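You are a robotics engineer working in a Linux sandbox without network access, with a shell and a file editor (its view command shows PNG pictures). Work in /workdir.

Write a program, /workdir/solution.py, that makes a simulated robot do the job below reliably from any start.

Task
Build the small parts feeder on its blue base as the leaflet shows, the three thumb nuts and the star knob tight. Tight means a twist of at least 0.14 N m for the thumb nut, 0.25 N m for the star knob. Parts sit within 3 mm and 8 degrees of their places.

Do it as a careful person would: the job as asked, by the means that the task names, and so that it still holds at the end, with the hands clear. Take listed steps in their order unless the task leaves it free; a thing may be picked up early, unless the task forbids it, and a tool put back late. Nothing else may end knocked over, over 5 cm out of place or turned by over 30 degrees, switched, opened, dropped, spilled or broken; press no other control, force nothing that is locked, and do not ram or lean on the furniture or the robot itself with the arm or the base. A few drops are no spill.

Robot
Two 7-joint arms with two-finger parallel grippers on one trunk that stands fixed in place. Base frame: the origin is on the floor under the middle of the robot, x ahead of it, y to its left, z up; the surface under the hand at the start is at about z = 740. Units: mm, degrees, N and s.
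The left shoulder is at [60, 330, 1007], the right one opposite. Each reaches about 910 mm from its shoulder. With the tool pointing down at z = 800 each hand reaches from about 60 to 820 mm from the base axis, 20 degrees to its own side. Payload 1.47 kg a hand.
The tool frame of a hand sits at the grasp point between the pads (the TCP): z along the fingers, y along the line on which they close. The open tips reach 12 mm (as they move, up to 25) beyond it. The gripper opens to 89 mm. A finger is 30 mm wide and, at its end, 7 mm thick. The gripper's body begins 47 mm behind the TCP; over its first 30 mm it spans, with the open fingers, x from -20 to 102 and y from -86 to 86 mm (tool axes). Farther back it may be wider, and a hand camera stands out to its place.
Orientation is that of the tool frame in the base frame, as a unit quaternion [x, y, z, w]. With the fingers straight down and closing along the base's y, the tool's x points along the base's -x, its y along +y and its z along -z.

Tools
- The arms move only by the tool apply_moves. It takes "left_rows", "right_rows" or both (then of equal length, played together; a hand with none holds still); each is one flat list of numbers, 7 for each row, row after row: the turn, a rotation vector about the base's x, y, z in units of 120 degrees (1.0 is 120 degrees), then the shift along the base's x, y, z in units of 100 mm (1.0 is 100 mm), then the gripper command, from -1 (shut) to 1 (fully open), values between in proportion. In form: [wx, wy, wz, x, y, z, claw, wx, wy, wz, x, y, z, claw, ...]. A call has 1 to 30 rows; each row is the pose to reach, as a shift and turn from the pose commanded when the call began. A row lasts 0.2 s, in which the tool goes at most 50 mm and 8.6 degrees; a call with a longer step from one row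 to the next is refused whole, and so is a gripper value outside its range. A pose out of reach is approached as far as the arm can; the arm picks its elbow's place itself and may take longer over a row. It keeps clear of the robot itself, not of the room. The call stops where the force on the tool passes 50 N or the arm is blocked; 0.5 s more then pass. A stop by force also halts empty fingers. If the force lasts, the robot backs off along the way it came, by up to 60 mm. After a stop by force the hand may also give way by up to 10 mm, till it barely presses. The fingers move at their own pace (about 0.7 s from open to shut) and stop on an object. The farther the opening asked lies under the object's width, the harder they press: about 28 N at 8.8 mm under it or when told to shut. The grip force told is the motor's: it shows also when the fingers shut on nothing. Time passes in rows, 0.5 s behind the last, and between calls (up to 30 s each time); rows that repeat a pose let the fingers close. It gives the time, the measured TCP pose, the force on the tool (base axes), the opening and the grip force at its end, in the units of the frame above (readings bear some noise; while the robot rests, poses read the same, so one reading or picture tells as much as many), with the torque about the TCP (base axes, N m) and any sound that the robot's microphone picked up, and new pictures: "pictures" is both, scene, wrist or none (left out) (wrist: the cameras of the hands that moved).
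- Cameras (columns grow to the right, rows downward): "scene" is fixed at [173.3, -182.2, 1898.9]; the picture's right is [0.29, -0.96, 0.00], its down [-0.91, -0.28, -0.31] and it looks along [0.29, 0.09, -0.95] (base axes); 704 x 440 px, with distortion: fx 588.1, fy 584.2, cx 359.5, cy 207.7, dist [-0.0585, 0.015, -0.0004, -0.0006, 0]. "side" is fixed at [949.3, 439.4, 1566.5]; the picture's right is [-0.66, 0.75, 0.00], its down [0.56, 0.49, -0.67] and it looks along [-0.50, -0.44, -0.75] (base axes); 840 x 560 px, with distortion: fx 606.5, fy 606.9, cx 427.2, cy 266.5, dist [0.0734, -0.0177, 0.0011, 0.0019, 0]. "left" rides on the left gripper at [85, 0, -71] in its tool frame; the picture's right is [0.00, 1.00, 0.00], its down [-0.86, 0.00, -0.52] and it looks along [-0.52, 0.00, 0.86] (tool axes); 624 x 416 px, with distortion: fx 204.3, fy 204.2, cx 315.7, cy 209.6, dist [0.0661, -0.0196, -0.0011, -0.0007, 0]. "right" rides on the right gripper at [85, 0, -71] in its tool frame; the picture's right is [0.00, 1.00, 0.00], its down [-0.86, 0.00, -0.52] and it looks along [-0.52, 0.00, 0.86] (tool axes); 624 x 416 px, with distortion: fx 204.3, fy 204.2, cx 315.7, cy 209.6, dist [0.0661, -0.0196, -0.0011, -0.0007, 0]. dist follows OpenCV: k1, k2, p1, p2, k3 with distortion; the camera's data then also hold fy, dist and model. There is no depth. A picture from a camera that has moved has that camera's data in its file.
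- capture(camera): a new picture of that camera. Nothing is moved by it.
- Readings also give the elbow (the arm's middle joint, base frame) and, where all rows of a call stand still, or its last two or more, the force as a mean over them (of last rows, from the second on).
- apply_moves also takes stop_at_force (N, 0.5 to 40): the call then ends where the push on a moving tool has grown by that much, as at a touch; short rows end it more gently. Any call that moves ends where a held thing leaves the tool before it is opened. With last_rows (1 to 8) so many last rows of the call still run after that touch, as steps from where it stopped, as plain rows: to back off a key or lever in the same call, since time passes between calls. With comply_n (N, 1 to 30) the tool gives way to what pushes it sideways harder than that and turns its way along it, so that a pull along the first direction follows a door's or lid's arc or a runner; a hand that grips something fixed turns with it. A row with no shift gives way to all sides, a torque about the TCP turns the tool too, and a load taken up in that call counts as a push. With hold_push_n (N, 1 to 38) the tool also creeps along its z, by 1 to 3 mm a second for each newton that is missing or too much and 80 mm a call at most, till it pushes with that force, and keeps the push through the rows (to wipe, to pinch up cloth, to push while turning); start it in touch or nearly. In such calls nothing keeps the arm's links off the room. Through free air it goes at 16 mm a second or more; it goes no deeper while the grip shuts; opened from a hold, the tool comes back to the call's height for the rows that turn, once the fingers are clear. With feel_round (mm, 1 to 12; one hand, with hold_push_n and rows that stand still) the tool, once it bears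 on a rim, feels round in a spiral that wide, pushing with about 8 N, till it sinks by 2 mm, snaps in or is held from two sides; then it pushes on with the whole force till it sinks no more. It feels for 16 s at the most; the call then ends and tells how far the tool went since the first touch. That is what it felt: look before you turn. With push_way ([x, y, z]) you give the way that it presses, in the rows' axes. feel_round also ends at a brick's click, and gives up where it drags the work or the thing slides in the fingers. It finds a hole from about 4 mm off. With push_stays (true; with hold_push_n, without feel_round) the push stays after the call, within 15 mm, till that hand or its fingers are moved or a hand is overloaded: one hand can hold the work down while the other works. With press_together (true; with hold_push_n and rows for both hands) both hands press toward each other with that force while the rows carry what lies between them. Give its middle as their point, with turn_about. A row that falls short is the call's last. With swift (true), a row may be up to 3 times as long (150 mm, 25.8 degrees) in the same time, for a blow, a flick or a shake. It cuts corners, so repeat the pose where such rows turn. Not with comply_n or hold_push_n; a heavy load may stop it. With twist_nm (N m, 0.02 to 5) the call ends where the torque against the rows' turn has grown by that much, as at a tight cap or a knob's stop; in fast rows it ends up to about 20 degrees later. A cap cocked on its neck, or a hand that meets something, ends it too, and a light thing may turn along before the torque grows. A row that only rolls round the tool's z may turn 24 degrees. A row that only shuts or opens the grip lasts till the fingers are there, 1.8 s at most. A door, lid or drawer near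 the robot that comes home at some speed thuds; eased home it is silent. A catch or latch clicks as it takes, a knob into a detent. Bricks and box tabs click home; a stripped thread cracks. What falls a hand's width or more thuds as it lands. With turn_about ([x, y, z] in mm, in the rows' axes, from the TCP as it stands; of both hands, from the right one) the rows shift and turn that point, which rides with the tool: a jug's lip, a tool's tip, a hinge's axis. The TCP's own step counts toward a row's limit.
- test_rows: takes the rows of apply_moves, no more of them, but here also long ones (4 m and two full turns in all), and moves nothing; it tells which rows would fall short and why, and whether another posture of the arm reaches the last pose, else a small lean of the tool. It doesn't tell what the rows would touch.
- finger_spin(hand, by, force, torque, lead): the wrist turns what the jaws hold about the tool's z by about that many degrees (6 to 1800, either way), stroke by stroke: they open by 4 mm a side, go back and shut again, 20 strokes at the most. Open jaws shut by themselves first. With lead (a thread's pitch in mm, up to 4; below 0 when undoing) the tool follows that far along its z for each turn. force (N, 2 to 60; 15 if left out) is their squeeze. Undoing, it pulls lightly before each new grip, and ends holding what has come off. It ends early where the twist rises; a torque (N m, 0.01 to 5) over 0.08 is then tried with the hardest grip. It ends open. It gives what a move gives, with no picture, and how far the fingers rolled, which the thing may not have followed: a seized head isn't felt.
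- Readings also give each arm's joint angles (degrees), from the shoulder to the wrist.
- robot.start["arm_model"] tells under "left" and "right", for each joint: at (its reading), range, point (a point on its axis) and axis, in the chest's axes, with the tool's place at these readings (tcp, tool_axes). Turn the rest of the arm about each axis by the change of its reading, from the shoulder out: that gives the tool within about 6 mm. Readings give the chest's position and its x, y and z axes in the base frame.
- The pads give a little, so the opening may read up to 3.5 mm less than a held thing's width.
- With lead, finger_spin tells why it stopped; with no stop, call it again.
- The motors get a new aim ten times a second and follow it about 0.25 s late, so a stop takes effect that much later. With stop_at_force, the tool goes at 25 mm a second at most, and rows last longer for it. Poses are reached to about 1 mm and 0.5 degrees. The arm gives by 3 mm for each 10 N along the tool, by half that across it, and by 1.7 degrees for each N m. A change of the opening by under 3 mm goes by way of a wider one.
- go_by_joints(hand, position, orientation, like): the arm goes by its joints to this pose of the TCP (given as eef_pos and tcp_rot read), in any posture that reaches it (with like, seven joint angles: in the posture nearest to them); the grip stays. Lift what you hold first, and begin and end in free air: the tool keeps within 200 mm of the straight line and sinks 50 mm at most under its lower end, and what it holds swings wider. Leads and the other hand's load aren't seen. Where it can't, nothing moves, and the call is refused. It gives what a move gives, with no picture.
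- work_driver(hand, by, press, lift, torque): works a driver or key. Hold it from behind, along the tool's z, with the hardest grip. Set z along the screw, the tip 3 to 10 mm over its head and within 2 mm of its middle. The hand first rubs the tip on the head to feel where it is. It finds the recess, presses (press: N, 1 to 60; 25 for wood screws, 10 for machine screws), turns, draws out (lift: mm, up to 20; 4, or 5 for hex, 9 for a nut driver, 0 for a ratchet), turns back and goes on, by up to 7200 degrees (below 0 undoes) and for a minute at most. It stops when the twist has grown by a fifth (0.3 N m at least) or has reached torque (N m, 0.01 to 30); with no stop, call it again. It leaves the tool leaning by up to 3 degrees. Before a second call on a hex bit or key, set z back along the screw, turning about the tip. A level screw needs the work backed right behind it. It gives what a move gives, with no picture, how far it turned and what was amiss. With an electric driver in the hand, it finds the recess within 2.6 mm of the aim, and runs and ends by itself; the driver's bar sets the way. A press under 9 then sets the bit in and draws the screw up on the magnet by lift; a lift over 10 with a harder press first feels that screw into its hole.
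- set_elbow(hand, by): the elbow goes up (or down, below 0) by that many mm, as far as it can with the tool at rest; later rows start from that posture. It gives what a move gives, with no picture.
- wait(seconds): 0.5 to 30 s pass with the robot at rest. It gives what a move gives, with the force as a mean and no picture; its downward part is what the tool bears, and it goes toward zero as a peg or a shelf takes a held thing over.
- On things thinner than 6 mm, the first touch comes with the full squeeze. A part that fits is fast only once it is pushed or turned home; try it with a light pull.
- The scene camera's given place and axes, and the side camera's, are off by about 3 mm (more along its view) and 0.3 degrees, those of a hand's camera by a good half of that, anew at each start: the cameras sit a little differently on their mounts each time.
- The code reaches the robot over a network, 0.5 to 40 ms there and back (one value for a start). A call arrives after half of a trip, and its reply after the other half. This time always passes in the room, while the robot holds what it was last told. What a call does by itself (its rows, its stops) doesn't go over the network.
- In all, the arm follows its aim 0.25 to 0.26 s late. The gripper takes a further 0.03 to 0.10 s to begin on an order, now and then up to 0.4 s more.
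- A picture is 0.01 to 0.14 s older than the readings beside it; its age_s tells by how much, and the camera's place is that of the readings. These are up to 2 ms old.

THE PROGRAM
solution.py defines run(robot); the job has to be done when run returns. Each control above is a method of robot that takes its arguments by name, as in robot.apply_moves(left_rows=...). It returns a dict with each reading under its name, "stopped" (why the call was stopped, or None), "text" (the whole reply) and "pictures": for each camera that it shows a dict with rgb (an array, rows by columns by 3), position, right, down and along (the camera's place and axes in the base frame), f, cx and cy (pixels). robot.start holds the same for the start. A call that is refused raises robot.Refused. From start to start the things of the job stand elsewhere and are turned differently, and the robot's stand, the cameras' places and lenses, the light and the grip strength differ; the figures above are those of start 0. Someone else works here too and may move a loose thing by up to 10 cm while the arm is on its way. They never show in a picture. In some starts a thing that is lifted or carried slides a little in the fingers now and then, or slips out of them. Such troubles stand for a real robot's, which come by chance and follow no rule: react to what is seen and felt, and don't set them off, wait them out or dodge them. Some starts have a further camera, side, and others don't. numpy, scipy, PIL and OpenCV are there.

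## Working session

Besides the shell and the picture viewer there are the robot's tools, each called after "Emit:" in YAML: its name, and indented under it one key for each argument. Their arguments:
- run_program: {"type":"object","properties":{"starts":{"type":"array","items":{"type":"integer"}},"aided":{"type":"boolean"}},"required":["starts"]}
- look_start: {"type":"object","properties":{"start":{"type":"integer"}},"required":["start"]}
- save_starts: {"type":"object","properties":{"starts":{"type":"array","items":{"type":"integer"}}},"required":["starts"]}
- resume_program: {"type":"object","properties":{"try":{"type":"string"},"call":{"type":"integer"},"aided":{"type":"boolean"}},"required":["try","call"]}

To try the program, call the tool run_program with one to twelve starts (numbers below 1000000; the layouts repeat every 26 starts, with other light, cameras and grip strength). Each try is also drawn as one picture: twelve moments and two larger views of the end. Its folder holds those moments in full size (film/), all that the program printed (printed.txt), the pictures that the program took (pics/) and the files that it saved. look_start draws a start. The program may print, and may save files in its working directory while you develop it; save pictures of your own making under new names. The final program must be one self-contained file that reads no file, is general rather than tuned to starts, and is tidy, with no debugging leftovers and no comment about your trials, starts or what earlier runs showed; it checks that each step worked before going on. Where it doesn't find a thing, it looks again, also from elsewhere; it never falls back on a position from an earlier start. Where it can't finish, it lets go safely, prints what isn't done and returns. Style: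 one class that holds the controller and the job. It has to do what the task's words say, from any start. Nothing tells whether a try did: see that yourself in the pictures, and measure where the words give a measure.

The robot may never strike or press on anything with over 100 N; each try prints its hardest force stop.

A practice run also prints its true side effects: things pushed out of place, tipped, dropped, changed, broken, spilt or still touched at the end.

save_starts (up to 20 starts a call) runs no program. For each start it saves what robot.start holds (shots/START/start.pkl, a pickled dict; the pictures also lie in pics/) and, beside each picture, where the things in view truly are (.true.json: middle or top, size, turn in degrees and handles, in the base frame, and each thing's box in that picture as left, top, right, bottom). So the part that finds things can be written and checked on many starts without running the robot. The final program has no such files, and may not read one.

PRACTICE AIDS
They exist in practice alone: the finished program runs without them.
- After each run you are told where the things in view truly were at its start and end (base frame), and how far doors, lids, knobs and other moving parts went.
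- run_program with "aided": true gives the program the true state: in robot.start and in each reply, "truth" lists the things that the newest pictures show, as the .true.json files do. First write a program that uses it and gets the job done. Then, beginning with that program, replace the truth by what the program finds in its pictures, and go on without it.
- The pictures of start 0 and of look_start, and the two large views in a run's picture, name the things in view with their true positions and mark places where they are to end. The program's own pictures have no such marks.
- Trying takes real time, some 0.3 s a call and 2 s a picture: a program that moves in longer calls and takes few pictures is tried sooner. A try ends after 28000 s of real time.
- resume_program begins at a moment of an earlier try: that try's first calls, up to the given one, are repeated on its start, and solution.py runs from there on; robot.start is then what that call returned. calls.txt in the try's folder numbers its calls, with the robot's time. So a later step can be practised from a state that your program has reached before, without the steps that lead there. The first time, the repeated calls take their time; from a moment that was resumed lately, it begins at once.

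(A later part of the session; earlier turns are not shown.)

```bash
cd /workdir && cat src/b_arm.py src/c_camera.py
```

```text
# ---------------------------------------------------------------- the arms

TABLE = 740
FLOOR = TABLE + 92
HANDS = ("left", "right")
SIDE = {"left": -1, "right": 1}
OTHER = {"left": "right", "right": "left"}
SHOULDER = {hand: np.array([60, -330 * side, 1007]) for hand, side in SIDE.items()}
TRUNK = np.array([(0, y, 1007, 110) for y in (-130, 0, 130)] + [(0, 0, z, 80) for z in range(700, 1400, 70)]
                 + [(*SHOULDER[hand][:2], z, 60) for hand in HANDS for z in range(760, 1000, 40)])
LIMITS = np.array([(-175, 175), (-116, 118), (-175, 175), (-3, 181), (-175, 175), (-95, 178), (-175, 175)])
UPPER_ARM, FOREARM, WRIST = np.array([(52.5, 0, 293), (-77.5, 0, 342.5), (-76, 0, 246.8)])
HAND_CAMERA = pose(85.1, 0, -70.5, pitch=-31.14) @ pose(yaw=90)
OPEN = 89
PAD = 16
BACK_OFF = 18
PARK = {hand: pose(250, -520 * side, 1050, yaw=180 - 45 * side) @ DOWN for hand, side in SIDE.items()}


def tip_depth(opening):
    """How far the fingertips reach beyond the TCP."""
    return np.sqrt(55 ** 2 - (opening / 2 - 8.7) ** 2) - 29.7


@functools.lru_cache
def gripper(opening):
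    """The boxes of the hand in its tool frame: pairs for the fingers, then the body, the wrist and the camera."""
    tip, half = tip_depth(opening), opening / 2
    parts = [(PAD, (half, half + 7), (tip - 42, tip)), (8, (half, half + 12), (tip - 42, tip - 16)),
             (14, (half, half + 33), (tip - 68, tip - 42)), (22, (0, 58 + 0.31 * opening), (-90, -47))]
    return ([box(x, side * np.array(y), z, "black") for x, y, z in parts for side in (-1, 1)]
            + [box(28, 55, (-110, -75), "white"), box(38, 53, (-160, -110), "white"),
               box(44, 44, (-290, -160), "white"), box((68, 104), 22, (-105, -57), "black"),
               box((30, 88), 15, (-138, -92), "black")])


HAND_CORNERS = np.vstack([line for s in gripper(45)[4:] for line in outline(s)])


def finger_room(opening, points):
    """The least distance of the hand from points in its tool frame, up to 10 mm."""
    x, y, z = np.abs(points[:, 0]), np.abs(points[:, 1]), points[:, 2]
    points = points[(y < opening / 2 + 20) & (x < 26) & (z < 35) | (y < 95) & (x < 114) & (z < -10) & ((x < 32) | (z < -47))]
    centres, halves = (np.array(part)[..., None] for part in zip(*((s.place[:3, 3], s.size) for s in gripper(opening))))
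    over = np.abs(points.T - centres) - halves
    return (np.sqrt((np.maximum(over, 0) ** 2).sum(1)) + np.minimum(over.max(1), 0)).min(initial=10)


def lowest_corner(tool):
    """The height of the hand's lowest point behind the fingers."""
    return (HAND_CORNERS @ tool[2, :3]).min() + tool[2, 3]


def lowest_tip(tool, width):
    """The height of the fingers' lowest point as they close on a width."""
    return tool[2, 3] + tool[2, 2] * tip_depth(width) - PAD * abs(tool[2, 0]) - (width / 2 + 12) * abs(tool[2, 1])


def skeleton(hand, joints):
    """The bends of the arm from the shoulder to the flange, and the pose of the tool."""
    q = np.asarray(joints) * ([SIDE[hand], 1] * 4)[:7]
    upper = turn(2, q[0]) @ turn(1, q[1]) @ turn(2, q[2])
    fore = upper @ turn(1, q[3])
    last = fore @ turn(2, q[4]) @ turn(1, q[5])
    links = [SHOULDER[hand], upper @ UPPER_ARM, fore @ FOREARM, last @ (WRIST * (1, 0, 0)), last @ (0, 0, 97)]
    bends = np.cumsum(links, 0)
    return bends, frame(last @ turn(2, q[6] + 180), bends[2] + last @ WRIST)


def postures(hand, tool):
    """Joint angles that give a tool pose: up to four for each angle of the last joint."""
    def angle(y, x):
        return np.degrees(np.arctan2(y, x))

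    side = SIDE[hand]
    roll = np.tile(np.arange(-171.0, 172, 3), 2)
    branch = np.repeat([1, -1], len(roll) // 2)
    last = tool[:3, :3] @ turn(2, -180 - side * roll)
    reach = tool[:3, 3] - last @ WRIST - SHOULDER[hand]
    way, axis = unit(reach), last[:, :, 1]
    along = (axis * way).sum(1)
    across = axis - way * along[:, None]
    upper, fore = norm(UPPER_ARM), norm(FOREARM)
    with np.errstate(invalid="ignore", divide="ignore"):
        bend = 22.91 + np.degrees(np.arccos((norm(reach) ** 2 - upper ** 2 - fore ** 2) / (2 * upper * fore)))
        span = UPPER_ARM + turn(1, bend) @ FOREARM
        slope = angle(span[:, 0], span[:, 2])
        cosine = -along / norm(across) / np.tan(np.radians(bend - slope))
        plane = unit(across) * cosine[:, None] + np.cross(way, unit(across)) * (branch * np.sqrt(1 - cosine ** 2))[:, None]
    a = np.stack([plane, np.cross(way, plane), way], 2) @ turn(1, -slope)
    b = (a @ turn(1, bend)).transpose(0, 2, 1) @ last
    q = np.c_[side * angle(a[:, 1, 2], a[:, 0, 2]), angle(norm(a[:, :2, 2]), a[:, 2, 2]),
              side * angle(a[:, 2, 1], -a[:, 2, 0]), bend, side * angle(-b[:, 0, 1], b[:, 1, 1]),
              angle(-b[:, 2, 0], b[:, 2, 2]), roll]
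    q = np.vstack([q, wrap(q * (1, -1, 1, 1, 1, 1, 1) + (180, 0, 180, 0, 0, 0, 0))])
    return q[((q > LIMITS[:, 0] + 3) & (q < LIMITS[:, 1] - 3)).all(1)]


def strain(joints):
    """How awkward postures are: elbow off the top, joints near their stops, a stretched arm or wrist."""
    q = np.asarray(joints).T
    room = np.minimum(joints - LIMITS[:, 0], LIMITS[:, 1] - joints)
    return ((q[2] / 50) ** 2 + (q[4] / 120) ** 2 + (np.maximum(25 - room, 0) ** 2).sum(-1) / 100
            + (np.maximum(25 - np.abs(q[5]), 0) / 12) ** 2 + (np.maximum(55 - q[3], 0) / 12) ** 2
            + (np.maximum(np.abs(q[0]) - 80, 0) / 15) ** 2 + (np.maximum(np.abs(q[4]) - 95, 0) / 15) ** 2)


def posture(hand, tool):
    """The most comfortable joint angles for a tool pose, or None if it is out of reach."""
    found = postures(hand, tool)
    if len(found) == 0 or strain(found).min() > 8:
        return None
    return found[strain(found).argmin()]


def arm_balls(bends):
    """Rows of centre and radius that cover the links of an arm."""
    return np.array([(*centre, radius) for a, b, radius in zip(bends, bends[1:], (90, 80, 58, 50))
                     for centre in np.linspace(a, b, int(norm(b - a) / 50) + 2)])


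def hand_balls(opening):
    """Rows of centre and radius that cover the hand, in its tool frame."""
    tip, half = tip_depth(opening), opening / 2
    pairs = [(-8, half + 4, tip - 9, 13), (8, half + 4, tip - 9, 13), (0, half + 6, tip - 30, 20),
             (0, half + 17, tip - 55, 25), (0, half / 2 + 35, -70, 32), (0, 22, -80, 38), (0, 18, -130, 48)]
    return np.array([(x, side * y, z, r) for x, y, z, r in pairs for side in (-1, 1)]
                    + [(86, 0, -80, 33), (58, 0, -115, 30)])


def least_gap(balls, others):
    return (norm(balls[:, None, :3] - others[:, :3]) - balls[:, 3:] - others[:, 3]).min()


def between(a, b, share):
    """The pose a share of the way from a to b, along a straight line and the shortest turn."""
    step = difference(b, a) * share
    return frame(twist(step)[:3, :3] @ a[:3, :3], a[:3, 3] + step[:3])


# ---------------------------------------------------------------- pictures

FAINT_EDGE = 0.015
STORED = 8000
BINS = np.array([24, 48, 56])
FINE_COLOUR = np.array([3, 0.25, 0.15], np.float32)
COLOUR_SPAN = np.arcsinh(np.array([(-2.6, -1.8, -1.6), (0.9, 1.0, 1.0)], np.float32) / FINE_COLOUR)


def colour_votes():
    """For each material and colour bin, how much that colour speaks for it (1) or against it (-1).
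    The bins are finest near the table's colour; bin 0 is for pixels that show the robot."""
    axes = [middles(low, high, (high - low) / count)[0] for low, high, count in zip(*COLOUR_SPAN, BINS)]
    colours = np.sinh(np.stack(np.meshgrid(*axes, indexing="ij"), -1).reshape(-1, 3)) * FINE_COLOUR
    density = []
    for row in COLOURS.values():
        spread = np.zeros((3, 3))
        spread[np.tril_indices(3)] = row[3:9]
        misfit = norm((colours - row[:3]) @ inverse(spread).T) ** 2
        density.append((1 + misfit / 5) ** -4 / np.linalg.det(spread))
    shares = np.array([row[9] for row in COLOURS.values()])
    anything = shares @ density / shares.sum() + 0.2
    votes = np.tanh(np.log(np.array(density) / anything) / 2)
    return np.c_[np.zeros(len(votes)), votes].astype(np.float32)


VOTES = colour_votes()


def project(view, points):
    """The columns, rows and depths at which a view shows points of the base frame."""
    x, y, z = np.moveaxis((points - view.pose[:3, 3]) @ (view.pose[:3, :3] @ view.lens.T), -1, 0)
    depth = np.maximum(z, 1)
    return x / depth, y / depth, depth


def sample(image, columns, rows, method=cv2.INTER_NEAREST):
    """An image's values at the pixels; zero outside it."""
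    if columns.size == 0:
        return np.zeros(columns.shape + image.shape[2:], image.dtype)
    tables = (np.asarray(table, np.float32).reshape(-1, columns.shape[-1]) for table in (columns, rows))
    return cv2.remap(image, *tables, method).reshape(columns.shape + image.shape[2:])


def bare_view(camera, picture):
    """A picture freed from its distortion, with its lens and place."""
    axes = Rotation.from_matrix(np.array([picture[key] for key in ("right", "down", "along")]).T).as_matrix()
    given, rgb = frame(axes, picture["position"]), picture["rgb"]
    lens = np.array([(picture["f"], 0, picture["cx"]), (0, picture.get("fy", picture["f"]), picture["cy"]), (0, 0, 1)])
    tables = cv2.initUndistortRectifyMap(lens, np.array(picture.get("dist", [0] * 5), float), None, lens, rgb.shape[1::-1], cv2.CV_32F)
    return Record(camera=camera, given=given, pose=given, lens=lens, focal=lens[0, 0],
                  rgb=cv2.remap(rgb, *tables, cv2.INTER_LANCZOS4, borderMode=cv2.BORDER_REPLICATE),
                  free=cv2.remap(np.ones(rgb.shape[:2], np.uint8), *tables, cv2.INTER_NEAREST))


def grid_over(area, step, height=0):
    return np.stack(np.meshgrid(*(np.arange(a, b + 0.1, step) for a, b in np.transpose(area)), [height]), -1)[:, :, 0]


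def table_colour(view):
    """The colour of the table top as this camera shows it."""
    colours = sample(view.rgb, *project(view, grid_over([(280, -450), (750, 450)], 8, TABLE))[:2]).reshape(-1, 3).astype(float)
    colours = colours[colours[:, 1] > 50]
    warmth = colours[:, 0] / (colours[:, 2] + 1)
    return np.median(colours[warmth > np.percentile(warmth, 55)], 0)


def uncovered(view, solids):
    """1 where none of the solids shows in the picture, else 0."""
    size = view.free.shape[::-1]
    grid = grid_over([(1.5, 1.5), size], 4, 1)
    far = apply(view.pose, unit(grid.reshape(-1, 3) @ inverse(view.lens).T) * 2000)
    covered = hidden(solids, far, view.pose[:3, 3], shrink=-1).reshape(grid.shape[:2])
    return 1 - cv2.resize(covered.astype(np.uint8), size, interpolation=cv2.INTER_NEAREST)


def develop(view, table):
    """Replace a view's pixels by colour bins, light, gradients and an edge field, leaving out what the robot covers.
    Colours are brightness, redness and blueness against the table's, as logarithms."""
    view.free *= uncovered(view, view.covers)
    smooth = cv2.GaussianBlur(view.rgb.astype(np.float32), (0, 0), 0.6) / table.astype(np.float32)
    red, green, blue = cv2.split(np.log(smooth + np.float32(0.05)))
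    bins = [np.clip((np.arcsinh(feature / fine) - low) / (high - low) * int(count), 0, int(count) - 1).astype(np.uint16)
            for feature, fine, low, high, count in zip((green, red - green, blue - green), FINE_COLOUR, *COLOUR_SPAN, BINS)]
    view.bins = (1 + (bins[0] * int(BINS[1]) + bins[1]) * int(BINS[2]) + bins[2]) * view.free
    light = sum(cv2.split(smooth)) / 3
    level = cv2.blur(light, (9, 9))[..., None] + 0.2
    dx, dy = (cv2.Sobel(smooth, -1, i, 1 - i, scale=1 / 8) / level for i in (1, 0))
    cosine, sine = (dot(dx, dx) - dot(dy, dy)) / 3, dot(dx, dy) * 2 / 3
    strength = np.sqrt(cv2.magnitude(cosine, sine)) + 1e-6
    crisp = (strength - cv2.blur(cv2.erode(strength, np.ones((5, 5))), (5, 5))).clip(0) ** 2
    gain = view.free * crisp / (crisp + FAINT_EDGE ** 2) / cv2.dilate(strength, np.ones((3, 3))) ** 2
    view.dx, view.dy, field = ((part * STORED).astype(np.int16) for part in (dx, dy, cv2.merge([cosine * gain, sine * gain])))
    view.fields, view.light, view.rgb = {0: field}, (120 * light).clip(0, 255).astype(np.uint8) * view.free, None
    return view


def edge_field(view, columns, rows, blur):
    """At pixels: edge strength times the cosine and sine of twice its direction, spread over about blur pixels."""
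    sigma = 0 if blur < 0.85 else 2 ** round(np.log2(blur))
    shrink = max(sigma, 1)
    if sigma not in view.fields:
        field = cv2.GaussianBlur(view.fields[0].astype(np.float32), (0, 0), sigma)[::shrink, ::shrink] * (1 + sigma ** 2) ** 0.5
        view.fields[sigma] = (field / np.maximum(norm(field)[..., None] / (0.6 * STORED), 1)).astype(np.int16)
    return sample(view.fields[sigma], columns / shrink, rows / shrink, cv2.INTER_LINEAR) * np.float32(1 / STORED)


def find_edges(view, points, directions, reach):
    """For points on a model's edges: the picture's normal there, the way along it to the
    nearest edge that runs alike, and how sure that is. Reach is in pixels."""
    pixels = np.array(project(view, points)[:2])
    tangent = unit((np.array(project(view, points + directions)[:2]) - pixels).T).T
    normal = np.array([-tangent[1], tangent[0]])
    offsets = np.linspace(-2 * reach - 1, 2 * reach + 1, 8 + 2 * round(2.5 * reach))
    probes = (pixels[..., None] + normal[..., None] * offsets).astype(np.float32)
    dx, dy = (sample(image, *probes, cv2.INTER_CUBIC if reach < 2 else cv2.INTER_LINEAR) for image in (view.dx, view.dy))
    across, along = (norm(dx * x + dy * y) for x, y in np.float32([normal, tangent])[..., None, None] / STORED)
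    left, middle, right = across[:, :-2], across[:, 1:-1], across[:, 2:]
    peak = (middle >= left) & (middle > right)
    fine = offsets[1:-1] + (offsets[1] - offsets[0]) * peak * (right - left) / (2 * np.maximum(2 * middle - left - right, 1e-9))
    strength = np.maximum(middle - 2 * along[:, 1:-1], 0) * peak * sample(view.free, *probes)[:, 1:-1]
    weight = strength / (strength + 3 * FAINT_EDGE) * np.exp(-0.5 * (fine / reach) ** 2)
    best = np.arange(len(points)), weight.argmax(1)
    return normal.T, fine[best], weight[best]


def refine(model, start, views, reaches, leeway, blockers=(), mounts=None, pivot=None):
    """Fit a model's pose to the edges in the views, searching so many mm from them round by round.
    Leeway is how far it is expected to lie from the start (mm and degrees in the axes of the
    pivot, by default its centre). Given the cameras' mounts, it corrects these as well."""
    cameras = sorted({view.camera for view in views}) if mounts else []
    prior = 1 / np.r_[leeway, [2, 2, 4, 0.25, 0.25, 0.25] * len(cameras)] ** 2
    pivot, total = pose(*model.centre) if pivot is None else pivot, np.zeros(len(prior))
    for round_, reach in enumerate(reaches):
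        place = start @ pivot @ twist(total[:6]) @ inverse(pivot)
        if round_ % 3 == 0:
            shown = [seen_edges(model, apply(inverse(place), view.pose[:3, 3]), blockers, place) for view in views]
        normal_matrix, pull = np.diag(prior), -prior * total
        for view, edges in zip(views, shown):
            stride = 1 + len(edges) // 250 * int(reach > 1)
            edges = edges[::stride]
            points = apply(place, edges[:, :3])
            local = apply(inverse(view.pose), points)
            depth = np.maximum(local[:, 2:], 20)
            scale = view.focal / depth.mean() if len(depth) else 1
            pixels = np.clip(reach * scale, 0.7, 6)
            normal, miss, weight = find_edges(view, points, edges[:, 3:6] @ place[:3, :3].T, pixels)
            slope = np.c_[normal, -dot(normal, local[:, :2]) / depth[:, 0]] * view.focal / depth
            own = slope @ view.pose[:3, :3].T @ (place @ pivot)[:3, :3]
            jacobian = np.zeros((len(points), len(prior)))
            jacobian[:, :6] = np.c_[own, np.radians(np.cross(apply(inverse(pivot), edges[:, :3]), own))]
            if cameras:
                first = 6 + 6 * cameras.index(view.camera)
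                jacobian[:, first:first + 6] = -np.c_[slope, np.radians(np.cross(local, slope))]
            weight = weight * stride * np.minimum(edges[:, 6] * scale / 3, 1) / (1 + (2 * miss / pixels) ** 2)
            normal_matrix += jacobian.T @ (jacobian * weight[:, None])
            pull += jacobian.T @ (miss * weight)
        total += np.linalg.solve(normal_matrix, pull)
        for view in views if cameras else ():
            first = 6 + 6 * cameras.index(view.camera)
            view.pose = view.given @ mounts[view.camera] @ twist(total[first:first + 6])
    for camera, change in zip(cameras, total[6:].reshape(-1, 6)):
        mounts[camera] = mounts[camera] @ twist(change)
    return start @ pivot @ twist(total[:6]) @ inverse(pivot)
```

```bash
cd /workdir && cat src/d_search.py
```

```text
# ---------------------------------------------------------------- finding a model in pictures

SPIRAL = np.arange(160)
DIRECTIONS = (turn(2, 137.508 * SPIRAL) @ turn(1, np.degrees(np.arccos(1 - (SPIRAL + 0.5) / 80))))[:, :, 2]
BENCH = np.array([(170, -680), (980, 680)])
CHANCE_EDGE = 0.12
ROUND = range(0, 360, 30)


def draw_evenly(rows, weights, count):
    """So many rows, picked in proportion to the weights."""
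    marks = (np.arange(count) * 0.618034 + 0.3) % 1 * weights.sum()
    return rows[np.searchsorted(np.cumsum(weights), marks)] if len(rows) else np.zeros((count, rows.shape[1]))


def surface_points(model, count):
    return draw_evenly(model.surface[:, :3], model.surface[:, 6], count)


def homogeneous(vectors, last):
    return np.vstack([vectors.T, np.full(len(vectors), last)]).astype(np.float32)


def sketch(model, eye, count, blockers=(), place=pose()):
    """Samples of what an eye sees of a model: surface points, edge points and edge directions; the
    surface points' materials; and the whole area and length that the samples stand for."""
    edges, surface = seen_edges(model, eye, blockers, place), seen_surface(model, eye, blockers, place)
    length = edges[:, 6] * np.sqrt(1.000001 - dot(edges[:, 3:6], unit(eye - edges[:, :3])) ** 2)
    area = surface[:, 6] * dot(surface[:, 3:6], unit(eye - surface[:, :3]))
    edges, surface = draw_evenly(edges, length, count), draw_evenly(surface, area, count)
    samples = np.array([homogeneous(surface[:, :3], 1), homogeneous(edges[:, :3], 1), homogeneous(edges[:, 3:6], 0)])
    return samples, surface[:, 7].astype(np.int32), np.array([area.sum(), length.sum()])


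def aspects(model):
    """The model's sketches from all directions, and their mean area and length."""
    if not model.aspects:
        sketches = [sketch(model, model.centre + way * (300 + model.radius), 64) for way in DIRECTIONS]
        samples, materials, sizes = map(np.array, zip(*sketches))
        model.aspects = samples, materials, sizes, sizes.mean(0)
    return model.aspects


def in_picture(view, poses, samples):
    """Homogeneous picture coordinates of groups of samples, for each pose."""
    return np.moveaxis((view.lens @ inverse(view.pose)[:3] @ poses).astype(np.float32)[:, None] @ samples, 0, 2)


def edge_match(view, points, directions, blur):
    """For each pose, how strongly the picture shows the sampled edges within blur pixels."""
    columns, rows = points[:2] / np.maximum(points[2], 1)
    x, y = directions[0] - columns * directions[2], directions[1] - rows * directions[2]
    field = edge_field(view, columns, rows, blur)
    return ((field[..., 0] * (y * y - x * x) - 2 * field[..., 1] * x * y) / (x * x + y * y + 1e-6)).mean(1)


def placed(poses, points):
    """Points of a model at each of many poses."""
    return points @ poses[:, :3, :3].transpose(0, 2, 1) + poses[:, None, :3, 3]


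def hole_match(model, view, poses):
    """For each pose, how much darker than their rims those of the model's holes look that face the camera."""
    total = 0
    for place, radius in model.holes:
        points = placed(poses, np.vstack([place[:3, 3], polygon(1.7 * radius, 0, 8, place)[1:]]))
        light = sample(view.light, *project(view, points)[:2], cv2.INTER_LINEAR) + 15.0
        contrast = np.tanh(3 * np.log(np.sort(light[:, 1:])[:, 1] / light[:, 0])).clip(-0.2) * (light.min(1) > 15)
        facing = dot(poses[:, :3, :3] @ place[:3, 2], unit(view.pose[:3, 3] - points[:, 0]))
        total += contrast * (2 * facing).clip(0, 1) / len(model.holes)
    return total


def evidence(model, view, poses, samples, materials, sizes, blur):
    """How well a view bears out a sketch at each pose, and how much of the model it shows."""
    surface, points, directions = in_picture(view, poses, samples)
    scale = view.focal / max(surface[2, :, 0].mean(), 60)
    bins = sample(view.bins, *surface[:2] / np.maximum(surface[2], 1))
    area, length = np.transpose(sizes / aspects(model)[3]) * min(scale, 1.2) ** 2
    colour, shown = VOTES.take(materials * VOTES.shape[1] + bins).mean(1), (bins > 0).mean(1)
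    lines = edge_match(view, points, directions, blur * scale) - CHANCE_EDGE * shown
    holes = hole_match(model, view, poses) if blur < 2.5 else 0
    return 2 * lines * length + (colour + holes) * area, shown * area


def rate(model, poses, views, blur, count=64):
    """The evidence for each of many poses; edges may be about blur mm off."""
    samples, materials, sizes, _ = aspects(model)
    total, centres = np.zeros(len(poses)), poses[:, :3, :3] @ model.centre + poses[:, :3, 3]
    for view in views:
        columns, rows, depth = project(view, centres)
        margin, (height, width) = model.radius * view.focal / depth / 2, view.free.shape
        inside = np.flatnonzero((np.minimum(columns, rows) > -margin) & (np.maximum(columns - width, rows - height) < margin) & (depth > 40))
        for first in range(0, len(inside), 600):
            chosen = inside[first:first + 600]
            way = (view.pose[:3, 3] - centres[chosen])[:, None] @ poses[chosen, :3, :3]
            side = (way[:, 0] @ DIRECTIONS.T).argmax(1)
            total[chosen] += evidence(model, view, poses[chosen], samples[side, ..., :count], materials[side, :count], sizes[side], blur)[0]
    return total


def judge(model, place, views, blockers=(), blur=0.3):
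    """The evidence for one pose with all that hides it taken into account, and how much of it shows."""
    total = np.zeros(2)
    for view in views:
        seen = sketch(model, apply(inverse(place), view.pose[:3, 3]), 256, blockers, place)
        total += np.ravel(evidence(model, view, place[None], *seen, blur))
    return total


def surrounded(model, place, views):
    """How much the table round a thing has the thing's own colour."""
    around = pose(*apply(place, model.centre)[:2], TABLE)
    grid = polygon(model.radius + 8, 0, 32, around)[None]
    return colour_layer(views, model.mark, grid).clip(0).mean() if model.mark else 0


def nearest_views(views, point, count):
    """The views that show a point largest."""
    views = [view for view in views if sample(view.free, *project(view, point[None])[:2])[0]]
    return sorted(views, key=lambda view: norm(view.pose[:3, 3] - point) / view.focal)[:count]


def spread_over(rotations, anchor, spots):
    """All poses with one of the rotations that put a point of the model at one of the spots."""
    poses = np.tile(np.eye(4, dtype=np.float32), (len(rotations), len(spots), 1, 1))
    poses[..., :3, :3] = rotations[:, None]
    poses[..., :3, 3] = spots - (rotations @ anchor)[:, None]
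    return poses.reshape(-1, 4, 4)


def lowest(model, poses):
    """The height of the model's lowest point at each pose."""
    return (poses[..., 2, :3] @ model.corners.T).min(-1) + poses[..., 2, 3]


def distinct(model, poses, scores, count, apart):
    """The best poses that lie so many mm apart from each other."""
    order = np.argsort(scores)[:-4000:-1]
    probes = model.centre + np.eye(3)[0 if model.period in (360, None) else 2:] * model.radius * 0.6
    marks = placed(poses[order], np.vstack([model.centre, probes]))
    chosen, left = [], np.ones(len(order), bool)
    while left.any() and len(chosen) < count:
        chosen.append(left.argmax())
        left &= norm(marks - marks[chosen[-1]]).max(1) > apart
    return poses[order[chosen]].astype(float)


def climb(model, seeds, views, blurs, freedom, floor=None):
    """Improve poses by rounds of small random changes. Freedom weighs shifts and turns in the base's axes."""
    random = np.random.default_rng(0)
    for blur in blurs:
        size = blur * np.asarray(freedom) * np.repeat([0.8, 70 / model.radius], 3)
        changes = np.array([np.eye(4)] + [twist(vector) for vector in random.normal(size=(47, 6)) * size])
        centres = placed(seeds, model.centre[None])
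        trials = changes @ seeds[:, None]
        trials[..., :3, 3] += centres - (changes[:, :3, :3] @ centres[..., None])[..., 0]
        if floor is not None:
            trials[..., 2, 3] += np.maximum(floor - lowest(model, trials), 0)
        scores = rate(model, trials.reshape(-1, 4, 4), views, blur).reshape(len(seeds), -1)
        seeds = trials[np.arange(len(seeds)), scores.argmax(1)]
    return seeds, scores.max(1)


def colour_layer(views, material, grid):
    """How far the views agree that the points of a grid have a material's colour."""
    votes, weights = 0, 0.3
    for view in views:
        columns, rows, depth = project(view, grid)
        bins = sample(view.bins, columns, rows)
        weight = np.minimum(view.focal / depth, 1) * (bins > 0)
        votes, weights = votes + weight * VOTES[MATERIALS.index(material), bins].clip(-0.3), weights + weight
    return cv2.GaussianBlur(votes / weights, (0, 0), 1.5)


def table_span(views):
    """The near right and the far left corner of the table."""
    grid = grid_over(BENCH, 5, TABLE)
    bare = cv2.morphologyEx((colour_layer(views, "table", grid) > 0.05).astype(np.uint8), cv2.MORPH_OPEN, np.ones((5, 5)))
    xs, ys = grid[0, bare.mean(0) > 0.2, 0], grid[bare.mean(1) > 0.2, 0, 1]
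    return np.array([(xs.min(), ys.min()), (xs.max(), ys.max())])


def attitudes(model, tumbled):
    """Rotations to try for a thing that rests on a level surface, or for one that may lean or lie any way."""
    step = min(900 / model.radius, 22.5)
    if model.period is None:
        return turn(2, middles(-12, 12, step)[0])
    if not tumbled:
        return np.vstack([turn(2, middles(0, 360 if pitch % 180 else model.period or 1, step)[0]) @ turn(1, pitch)
                          for pitch in model.rests])
    if not model.mark:
        return np.array([turn(2, yaw) @ turn(1, pitch) for yaw in ROUND for pitch in (5, 12, 20)])
    leans = [turn(1, a) for a in range(0, 181 if model.period < 360 else 360, 30 if model.period else 45)]
    leans += [turn(0, a) for a in (60, 90, 120, -60, -90, -120) if model.period >= 180]
    return np.array([turn(2, yaw) @ rotation for yaw in middles(0, 360, step)[0] for rotation in leans])


def anchor_of(model):
    """The point of a model that is searched for: the middle of its marking colour, or its centre."""
    if not model.mark:
        return model.centre
    marked = model.surface[model.surface[:, 7] == MATERIALS.index(model.mark)]
    return np.average(marked[:, :3], 0, marked[:, 6])


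def likely_spots(model, views, area, others, count, heights=(0,)):
    """The likeliest places for a model's anchor, if it rests at one of the heights above the table."""
    anchor = anchor_of(model)
    if model.mark:
        levels = np.unique(np.add.outer(heights, range(6, 50, 8)) // 8 * 8 + 6)
        grids = np.array([grid_over(area, 3, TABLE + level) for level in levels])
        layers = [colour_layer(views, model.mark, grid) for grid in grids]
        layers = np.array([layer - cv2.blur(layer, (35, 35)).clip(0) for layer in layers])
        best = layers.max(0)
        peaks = (layers == best) & (best == cv2.dilate(best, np.ones((13, 13)))) & (best > 0.02)
        spots = grids[peaks][np.argsort(-layers[peaks])]
    else:
        step = np.clip(model.radius / 9, 4, 14)
        grid = np.vstack([grid_over(area, step, TABLE + anchor[2] + z).reshape(-1, 3) for z in heights])
        fixture = model.period is None
        poses = spread_over(attitudes(model, False)[::2] if fixture else np.eye(3)[None], anchor, grid)
        probes = placed(poses, surface_points(model, int(model.radius / 10)))
        inside = distance(others, probes.reshape(-1, 3)).reshape(len(poses), -1) < (4 if fixture else -1)
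        poses = poses[inside.mean(1) < 0.15]
        seeds = distinct(model, poses, rate(model, poses, views, step * 0.4, 40 if fixture else 16), 12 * count, 2 * step)
        seeds, scores = climb(model, seeds, views, step * np.array([0.5, 0.3]), (1, 1, 0, 0, 0, fixture))
        poses = distinct(model, seeds, scores, count, model.radius / 3)
        spots = poses[:, :3, :3] @ anchor + poses[:, :3, 3]
    return spots[distance(others, spots) > -1][:count]


def best_along(model, place, views, moves, count):
    """Of a series of turns or slides, those at which the few features that tell them apart match best."""
    edges, surface = model.edges, model.surface
    way = unit(apply(inverse(moves[0]) @ moves[1], edges[:, :3]) - edges[:, :3])
    edges = draw_evenly(edges, edges[:, 6] * (np.abs(dot(way, edges[:, 3:6])) < 0.9) * (norm(edges[:, 7:10]) == 0), 150)
    boxes = [s for s in model.solids if s.kind == "box" and s.drawn]
    surface = surface[(surface[:, 5] > 0.9) & (distance(boxes, surface[:, :3]) < 0.1)]
    samples = np.array([homogeneous(edges[:, :3], 1), homogeneous(edges[:, 3:6], 0)])
    poses, total = place @ np.array(moves), 0
    for view in views:
        scale = view.focal / norm(view.pose[:3, 3] - apply(place, model.centre))
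        match = edge_match(view, *in_picture(view, poses, samples), scale * model.radius ** 0.5 / 8) + hole_match(model, view, poses)
        if len(surface) and model.period:
            bins = sample(view.bins, *project(view, placed(poses, surface[:, :3]))[:2])
            match += 0.3 * VOTES[surface[:, 7].astype(int), bins].mean(1)
        total += min(scale, 1.2) ** 2 * match
    return distinct(model, poses, total, count, 8)


def off_rest(model, place):
    """How far a pose leans from the nearest pitch at which the model can rest."""
    return min((lean(place) - pitch for pitch in model.rests), key=abs)


def polish(model, place, views, blockers, tumbled):
    """Refine a loose thing's pose, and set it at a resting pitch if it is near one."""
    reaches = (12, 8, 6, 4) * (model.period is None) + (3, 2, 1.5, 1, 0.7)
    if tumbled:
        place = refine(model, place, views, reaches, (8, 8, 8, 15, 15, 0.01 if model.period == 0 else 15), blockers)
    if abs(off_rest(model, place)) > min(9, 200 / model.radius):
        return place
    pitch = lean(place) - off_rest(model, place)
    rotation = swing(place[:3, 2], turn(2, bearing(place[:3, 2])) @ turn(1, pitch)[:, 2]) @ place[:3, :3]
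    place = frame(rotation, apply(place, model.centre)) @ pose(*-model.centre)
    leeway = (8, 8, 0.3 if model.period is None else 8, 0.3, 0.3, 0.01 if model.period == 0 and abs(rotation[2, 2]) > 0.99 else 15)
    return refine(model, place, views, reaches, leeway, blockers, pivot=frame(rotation.T, model.centre))


def doubt(model, place, others):
    """What speaks against a pose by itself: it floats, lies inside the table, or leans where it could rest."""
    points = apply(place, model.corners)
    low = points[:, 2].min()
    feet = points[points[:, 2] < low + 1.5]
    gap = max(TABLE - low, 0)
    while gap < 9 and low - gap > TABLE + 0.5 and distance(others, feet - (0, 0, gap)).min() > 0.5:
        gap += 0.5
    leaning = (abs(off_rest(model, place)) > 2) * (0.05 if len(model.rests) == 1 else 0.25)
    return 0.06 * max(gap - 1, 0) + leaning + 0.1 * (lean(place) > 120 and model.period > 0)


def candidates(model, spot, views, others, tumbled):
    """A few refined poses that match well with the model's anchor near a spot."""
    anchor, step, small = anchor_of(model), np.clip(model.radius / 7, 4, 12), model.radius < 60
    window = np.outer((-1, 1), (1, 1)) * step * (1 + (model.radius > 35))
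    heights = np.arange(-2, 4) * step if tumbled and not small else (0,)
    poses = spread_over(attitudes(model, tumbled), anchor, spot + np.vstack([grid_over(window, step, z).reshape(-1, 3) for z in heights]))
    poses[:, 2, 3] += (TABLE - lowest(model, poses)).clip(0)
    count = 3 if tumbled else 1 + len(model.rests)
    seeds = distinct(model, poses, rate(model, poses, views, step * 0.5, 24), 5 * count, step * 1.2)
    freedom = (1, 1, small or tumbled, tumbled, tumbled, 1)
    seeds, scores = climb(model, seeds, views, step * np.array([0.5, 0.4, 0.3, 0.2]), freedom, TABLE - 1)
    places = [polish(model, seed, views, others, tumbled) for seed in distinct(model, seeds, scores, count, 3)]
    if model.period is None:
        for way in ((0, 1), (1, 0)):
            slides = [pose(*np.multiply(way, length)) for length in range(-200, 200, 2)]
            places += [polish(model, best_along(model, place, views, slides, 1)[0], views, others, False) for place in places[-2:]]
    elif model.mark:
        flip = pose(*anchor, roll=180) @ pose(*-anchor)
        places += [polish(model, place @ flip, views, others, tumbled) for place in places[:2] if tumbled or len(model.rests) > 1]
    elif model.period:
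        turns = [pose(yaw=angle) for angle in range(model.period)]
        places += [polish(model, turned, views, others, tumbled)
                   for place, count in zip(places, (3, 1)) for turned in best_along(model, place, views, turns, count)]
    return places


def find_at(model, spot, views, others, last=None):
    """The best pose for a model whose anchor is near a spot, and how well the pictures agree with it.
    Given its last known pose, this is tried too, and even a large part is allowed to lean."""
    views = nearest_views(views, spot, 7 if model.period is not None else 16)
    places = candidates(model, spot, views, others, False)
    if model.mark or last is not None:
        places += candidates(model, spot, views, others, True)
    if last is not None:
        places.append(polish(model, last, views, others, abs(off_rest(model, last)) > 2))
    ratings = np.array([judge(model, place, views, others) for place in places])
    doubts = np.array([doubt(model, place, others) for place in places])
    best = np.argmax(ratings[:, 0] - doubts * ratings[:, 1].max())
    total, shown = ratings[best]
    return places[best], total / (shown + 0.3) - doubts[best] - surrounded(model, places[best], views)
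```

```bash
cd /workdir && cat src/m_motion.py src/n_look.py
```

```text
    # ------------------------------------------------------------ moving

    def note(self, reply):
        """Take in a reply's readings. A thing that has left the hand interrupts the work."""
        self.reading.update(reply)
        if self.held and ("left the tool" in str(reply["stopped"]) or not self.holding(self.held.grip)):
            thing, self.held, self.aim[self.hand] = self.held, None, self.tool()
            self.lose(thing, self.tool() @ thing.grasp)
            raise InterruptedError(f"the {thing.name} slipped out")
        return reply

    def holding(self, grip):
        return max(grip.width - 4, 1.2) < self.opening() < grip.width + 5

    def tool(self, hand=None):
        """The measured pose of a TCP, by default the working hand's."""
        hand = hand or self.hand
        return frame(Rotation.from_quat(self.reading[f"{hand}_tcp_rot"]).as_matrix(), self.reading[f"{hand}_eef_pos"])

    def joints(self, hand=None):
        return np.array(self.reading[f"{hand or self.hand}_joint angles"])

    def opening(self, hand=None):
        return float(np.clip(self.reading[f"{hand or self.hand}_opening"], 0, OPEN))

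    def send(self, path, **options):
        """Play a list of tool poses. True if nothing stopped it."""
        hand = self.hand
        for first in range(0, len(path), 30):
            rows = [[*step[3:] / 120, *step[:3] / 100, 2 * self.claw[hand] / OPEN - 1]
                    for step in (difference(goal, self.aim[hand]) for goal in path[first:first + 30])]
            reply = self.note(self.robot.apply_moves(**{f"{hand}_rows": np.ravel(rows).tolist()}, **options))
            self.aim[hand] = path[first:first + 30][-1]
            if reply["stopped"] or "hold_push_n" in options or "comply_n" in options:
                self.aim[hand] = self.tool()
            if reply["stopped"]:
                return False
        return True

    def glide(self, goal, step=30, **options):
        """Move the tool along a straight line, so many mm a row. True if nothing stopped it."""
        start = self.aim[self.hand]
        change = difference(goal, start)
        count = int(max(norm(change[:3]) / step, norm(change[3:]) / 8)) + 1
        return self.send([between(start, goal, (i + 1) / count) for i in range(count)], **options)

    def shift(self, way, step=30, **options):
        return self.glide(shifted(self.aim[self.hand], way), step, **options)

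    def stay(self, rows=1, **options):
        return self.send([self.aim[self.hand]] * rows, **options)

    def set_claw(self, opening):
        self.claw[self.hand] = float(np.clip(opening, 0, OPEN))
        self.stay()

    def settle(self, goal, tolerance):
        """Correct the tool's place until it reads as at the goal; the joints stick a little."""
        for _ in range(3):
            error = goal[:3, 3] - self.tool()[:3, 3]
            if norm(error) > tolerance:
                self.shift(np.clip(0.7 * error, -3, 3))

    def swing_to(self, goal, joints):
        """Go to a pose by the joints. True if the hand got there."""
        try:
            reply = self.note(self.robot.go_by_joints(
                hand=self.hand, position=goal[:3, 3].tolist(), like=joints.tolist(),
                orientation=Rotation.from_matrix(goal[:3, :3]).as_quat().tolist()))
        except self.robot.Refused:
            return False
        self.aim[self.hand] = self.tool() if reply["stopped"] else goal
        return not reply["stopped"]

    # ------------------------------------------------------------ keeping clear

    def solids(self, *but):
        """The solids of all known things that are not in the hand, but for those given."""
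        return [s for thing in self.others(*but) for s in moved(thing.model.solids, thing.pose)]

    def others(self, *but):
        return [thing for thing in self.things if not thing.lost and not any(thing is other for other in (self.held, *but))]

    def cloud(self, *but):
        """A search tree of points on those things."""
        return cKDTree(np.vstack([np.zeros((1, 3))] + [apply(thing.pose, thing.model.cloud) for thing in self.others(*but)]))

    def load_balls(self):
        """Balls that cover the working hand and what it holds, in the tool frame."""
        balls = hand_balls(max(self.opening(), self.claw[self.hand]))
        if not self.held:
            return balls
        points = apply(self.held.grasp, self.held.model.cloud)
        points = points[np.unique(points // 12, axis=0, return_index=True)[1]]
        return np.vstack([balls, np.c_[points, np.full(len(points), 7)]])

    def room(self, joints, balls, cloud):
        """The least distance of the working arm, with those balls on its tool, from everything else."""
        bends, tool = skeleton(self.hand, joints)
        load, arm = np.c_[apply(tool, balls[:, :3]), balls[:, 3]], arm_balls(bends)
        other = arm_balls(skeleton(OTHER[self.hand], self.joints(OTHER[self.hand]))[0])
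        own = np.vstack([load, arm])
        nearest = np.minimum(cloud.query(own[:, :3], distance_upper_bound=150)[0], own[:, 2] - FLOOR)
        return min(least_gap(np.vstack([load, arm[-5:]]), np.vstack([TRUNK, other])), (nearest - own[:, 3]).min())

    def free_way(self, start, end, balls, cloud):
        """Whether the joints can go evenly from one posture to another."""
        count = int(np.abs(end - start) @ (12, 10, 8, 9, 4, 5, 2) / 18) + 3
        way = np.linspace(start, end, count)
        needed = min(15, self.room(start, balls, cloud) - 2, self.room(end, balls, cloud) - 2)
        tips = np.array([skeleton(self.hand, joints)[1][:3, 3] for joints in way])
        if norm(tips - np.linspace(tips[0], tips[-1], count)).max() > 170 or tips[:, 2].min() < tips[[0, -1], 2].min() - 40:
            return False
        return all(self.room(joints, balls, cloud) >= needed for joints in way[1:-1])

    def routes(self, goal):
        """Lists of poses that lead to a goal, the short ones first."""
        here, side = self.aim[self.hand], -SIDE[self.hand]
        top = max(here[2, 3], goal[2, 3])

        def above(place, height, back=0):
            return shifted(place, (*unit(SHOULDER[self.hand] - place[:3, 3])[:2] * back, height - place[2, 3]))

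        yield [goal]
        for lift, back in ((20, 0), (70, 0), (70, 50), (140, 0), (140, 80)):
            first, second = above(here, top + lift, back), above(goal, top + lift, back)
            yield from ([first, goal], [second, goal], [above(between(here, goal, 0.5), top + lift, back), goal], [first, second, goal])
        for home in (facing_out(380, 250 * side, 1060), facing_out(450, 330 * side, 1120, 30), PARK[self.hand]):
            first, second = above(here, here[2, 3] + 90, 40), above(goal, goal[2, 3] + 90, 40)
            yield from ([home, goal], [first, home, goal], [home, second, goal], [first, home, second, goal])

    def free_route(self, goal, balls, cloud):
        """The poses and postures of the shortest free route to a goal, or None."""
        for route in self.routes(goal) if posture(self.hand, goal) is not None else ():
            way = [self.joints()] + [posture(self.hand, place) for place in route]
            if all(joints is not None for joints in way) and all(self.free_way(*leg, balls, cloud) for leg in zip(way, way[1:])):
                return list(zip(route, way[1:]))
        return None

    def travel(self, goal, tries=3):
        """Go to a pose through free air, if need be from a little higher. True if the hand got there."""
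        balls, cloud = self.load_balls(), self.cloud()
        for left in reversed(range(tries)):
            route = self.free_route(goal, balls, cloud)
            if route and all(self.swing_to(*stop) for stop in route):
                return True
            if route or left:
                self.shift((0, 0, 30), stop_at_force=15)
        return False

    def hover_over(self, place):
        """The lowest pose over another at which the hand and its load are in free air."""
        balls, cloud = self.load_balls(), self.cloud()
        best = (-np.inf, raised(place, 30))
        for height in range(30, 260, 12):
            joints = posture(self.hand, raised(place, height))
            room = -np.inf if joints is None else self.room(joints, balls, cloud)
            if room > best[0]:
                best = room, raised(place, height)
            if room > 14:
                break
        return best[1]

    def rise(self):
        self.glide(self.hover_over(self.aim[self.hand]))

    def use(self, hand):
        """Let a hand do the work from now on, with the other one out of the way."""
        if hand != self.hand:
            self.park()
            self.hand = hand

    def park(self):
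        if norm(self.aim[self.hand][:3, 3] - PARK[self.hand][:3, 3]) > 5 and not self.travel(PARK[self.hand]):
            raise RuntimeError(f"the {self.hand} hand finds no free way back")

    # ------------------------------------------------------------ looking

    def picture(self, camera):
        """A raw view, with the solids of the robot that may cover parts of it."""
        view = bare_view(camera, self.robot.capture(camera=camera)["pictures"][camera])
        if camera in HANDS:
            view.given = shifted(view.given, self.tool(camera)[:3, 3] - (view.given @ inverse(HAND_CAMERA))[:3, 3])
        view.pose, view.covers = view.given @ self.mounts[camera], []
        for hand in HANDS:
            view.covers += moved(gripper(round(self.opening(hand)))[:10 if hand == camera else None], self.tool(hand))
            bends = skeleton(hand, self.joints(hand))[0]
            view.covers += [ring(0, 85, (-50, norm(b - a) + 50), "white", frame(swing((0, 0, 1), b - a), a))
                            for a, b in zip(bends, bends[1:]) if hand != camera]
        return view

    def snap(self):
        """A view from the working hand, once it rests."""
        self.stay()
        return develop(self.picture(self.hand), self.tints[self.hand])

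    def sweep(self, places):
        """Raw views from places given for the left hand; the right one takes their mirror images."""
        views = []
        for hand in (self.hand, OTHER[self.hand]):
            self.use(hand)
            for x, y, tilt in places:
                for z in range(945, 1100, 50):
                    place = facing_out(x, -SIDE[hand] * y, z, tilt)
                    joints = posture(hand, place)
                    if joints is not None and self.room(joints, self.load_balls(), self.cloud()) > 25 and self.travel(place):
                        self.stay()
                        views.append(self.picture(hand))
                        break
        self.park()
        return views + [self.picture(camera) for camera in self.mounts if camera not in HANDS]

    def overview(self, aside=0):
        """New views of the whole table."""
        near, far = self.area[0, 0] + 130 + aside, min(self.area[0, 0] + 330 + aside, 690)
        views = self.sweep([(near, 400 - aside, 0), (far, 400 - aside, 22), (far, 130 - aside, 22), (near, 130 - aside, 0)])
        return [develop(view, self.tints[view.camera]) for view in views]

    def look_at(self, thing, count):
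        """Close views of a thing from directions well apart."""
        point, points = apply(thing.pose, thing.model.centre), apply(thing.pose, surface_points(thing.model, 24))
        self.claw[self.hand] = OPEN
        balls, cloud, blockers, views = self.load_balls(), self.cloud(), self.solids(thing), []
        places, costs = map(np.array, zip(*vantages(self.hand, point, max(105 + thing.model.radius, FLOOR + 105 - point[2]))))
        eyes = (places @ HAND_CAMERA)[:, :3, 3]
        for _ in range(count):
            here, options = self.aim[self.hand], []
            guesses = costs + norm(places[:, :3, 3] - here[:3, 3]) / 300 + angle_between(places[:, :3, 0], here[:3, 0]) / 70
            for view in views:
                guesses += np.maximum(55 - angle_between(eyes - point, view.pose[:3, 3] - point), 0) / 8
            for index in np.argsort(guesses):
                joints = posture(self.hand, places[index])
                if joints is not None and self.room(joints, balls, cloud) > 18:
                    covered = hidden(blockers + moved(gripper(OPEN)[:10], places[index]), points, eyes[index]).mean()
                    options.append((guesses[index] + 5 * covered + strain(joints) / 3 + np.abs(joints - self.joints()).max() / 120, index))
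                if len(options) == 30:
                    break
            if any(self.travel(places[index], 1 + rank // 2) for rank, (_, index) in enumerate(sorted(options)[:4])):
                views.append(self.snap())
        return views

    def spot(self, name, views, area, count=1, heights=(0,)):
        """New things of one kind that the views may show, the likeliest first."""
        model, others, things = SHAPES[name], self.solids(), []
        spots = likely_spots(model, views, area, others, count + 2, heights)
        for place, quality in sorted((find_at(model, spot, views, others) for spot in spots), key=lambda found: -found[1]):
            if all(norm(apply(place, model.centre) - apply(thing.pose, model.centre)) > 0.6 * model.radius for thing in things):
                things.append(new_thing(name, grounded(model, place), quality))
        return things

    def calibrate(self, views):
        """Correct the mounts of the hands' cameras, and the place of the base, by views of it from all round."""
        close = []
        for hand in (self.hand, OTHER[self.hand]):
            self.use(hand)
            target = apply(self.base.pose, (0, 0, 34))
            outward = pose(yaw=bearing(target - SHOULDER[hand]))
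            for yaw, tilt, reach in ((-130, 0, 230), (-45, -15, 200), (45, -15, 230), (130, 0, 200)):
                for extra, farther in itertools.product((0, -15, -30), (0, 40)):
                    turned = outward @ pose(pitch=extra) @ pose(yaw=180 + yaw) @ pose(pitch=tilt) @ DOWN
                    place = shifted(turned, target - apply(turned @ HAND_CAMERA, (0, 0, reach + farther)))
                    joints = posture(hand, place)
                    if joints is not None and self.room(joints, self.load_balls(), self.cloud()) > 5 and self.travel(place):
                        close.append(self.snap())
                        break
        model = self.base.model
        start = raised(self.base.pose, TABLE - self.base.pose[2, 3])
        self.base.pose = refine(model, start, close, (4, 3, 2, 1.5, 1, 0.7, 0.7), (20, 20, 0.1, 0.2, 0.2, 20), mounts=self.mounts)
        fixed = [view for view in views if view.camera not in HANDS]
        refine(model, self.base.pose, fixed, (12, 8, 5, 3, 2, 1), (0.01,) * 6, mounts=self.mounts)
        for view in views:
            view.pose = view.given @ self.mounts[view.camera]
        return close

    def survey(self):
        """Find the table, the base, the fixtures and all parts."""
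        self.use(OTHER[self.hand])
        views = self.sweep([(340, 400, 0), (400, 130, 15)])
        self.tints = {camera: np.median([table_colour(view) for view in views if view.camera == camera], 0) for camera in self.mounts}
        views = [develop(view, self.tints[view.camera]) for view in views]
        self.area = table_span(views)
        for name in ("feeder base", "leaflet"):
            self.things += self.spot(name, views, self.area)[:1]
        self.base = self.things[0]
        views = self.calibrate(views) + self.overview()
        self.area = table_span(views)
        self.things[1:] = []
        self.things += self.spot("leaflet", views, self.area)[:1]
        doubtful = []
        for name in SEARCH_ORDER:
            count, area, heights = max(1, sum(step.name == name for step in STEPS)), self.area, (0,)
            if name == "clamp washer":
                area, heights = (self.named("holders")[0].pose @ WASHER_POST)[:2, 3] + [(-8, -8), (8, 8)], (16,)
            found = self.spot(name, views, area, count, heights)
            found += [new_thing(name, self.base.pose, 0) for _ in range(count + 1)]
            self.things += found[:count]
            doubtful += [thing for thing in found[:count] if name in PARTS
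                         and thing.quality < max(PARTS[name].sure, found[count].quality + 0.25)]
        for thing in doubtful:
            thing.lost = True

    def named(self, name):
        return [thing for thing in self.things if thing.name == name]

    def match(self, thing, views, *more):
        """How well views agree with a thing's pose, and how much of it they show past the other things and more solids."""
        total, shown = judge(thing.model, thing.pose, views, self.solids(thing) + list(more), 0.8)
        return total / (shown + 0.1), shown

    def gone(self, thing, views, *more):
        quality, shown = self.match(thing, views, *more)
        return shown > 0.6 and quality < 0.1

    def audit(self, views):
        """Mark the loose parts as lost that the views show to be gone from their places."""
        for thing in self.loose():
            thing.lost = thing.lost or self.gone(thing, views)

    def lose(self, thing, place):
        """Note that a thing has fallen from a pose."""
        points = self.cloud(thing).data
        below = points[norm(points[:, :2] - place[:2, 3]) < 10, 2]
        thing.pose, thing.lost = raised(place, below.max(initial=TABLE) - lowest(thing.model, place)), True

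    def inspect(self, thing):
        """Look closely at a thing and correct its pose, or mark it as lost. Gives the views."""
        model, views = thing.model, self.look_at(thing, 2 + (thing.lost or lean(thing.pose) > 9 or thing.name == "thumb nut"))
        place, thing.quality = find_at(model, apply(thing.pose, anchor_of(model)), views, self.solids(thing), thing.pose)
        thing.lost = thing.quality < PARTS[thing.name].sure
        if not thing.lost and thing is self.base:
            self.move_feeder(grounded(model, place) @ inverse(thing.pose))
        elif not thing.lost:
            thing.pose = squared(model, grounded(model, place))
        return views

    def locate(self, thing):
        """Make sure of a loose thing's pose; where it is gone, search near by and then everywhere."""
        last, views = thing.pose, self.inspect(thing)
        self.audit(views)
        for aside in (None, 0, 60, -40):
            if not thing.lost:
                return
            area = np.clip(last[:2, 3] + [(-160, -160), (160, 160)], *self.area) if aside is None else self.area
            views = views if aside is None else self.overview(aside)
            for guess in self.spot(thing.name, views, area, 1, self.levels(area)):
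                if thing.lost and guess.quality > PARTS[thing.name].sure / 3:
                    change = guess.pose @ inverse(thing.pose)
                    for moving in self.feeder() if thing is self.base else [thing]:
                        moving.pose = change @ moving.pose
                    self.use(self.nearest_hand(thing.pose))
                    self.inspect(thing)
        if thing.lost:
            raise RuntimeError(f"the {thing.name} is not to be found")

    def levels(self, area):
        """The heights above the table at which a loose thing may rest in an area."""
        tops = {"feeder base": 34, "drive plate": 7, "feeder bowl": 4}
        return [0] + [thing.pose[2, 3] + tops[thing.name] - TABLE for thing in self.feeder()
                      if thing.name in tops and norm(np.clip(thing.pose[:2, 3], *area) - thing.pose[:2, 3]) < 80]

    def feeder(self):
        return [self.base] + [thing for thing in self.things if thing.step]

    def track(self, carrier, views, *more):
        """Correct the place of the whole feeder by views of one of its large parts."""
        place = refine(carrier.model, carrier.pose, views, (2.5, 1.5, 1, 0.7), (0.7, 0.7, 0.02, 0.02, 0.02, 0.5),
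                       self.solids(carrier) + list(more))
        self.move_feeder(place @ inverse(carrier.pose))

    def move_feeder(self, change):
        for thing in self.feeder():
            thing.pose = change @ thing.pose

    def nearest_hand(self, place):
        return min(HANDS, key=lambda hand: norm(place[:3, 3] - SHOULDER[hand]) - 60 * (hand == self.hand))
```

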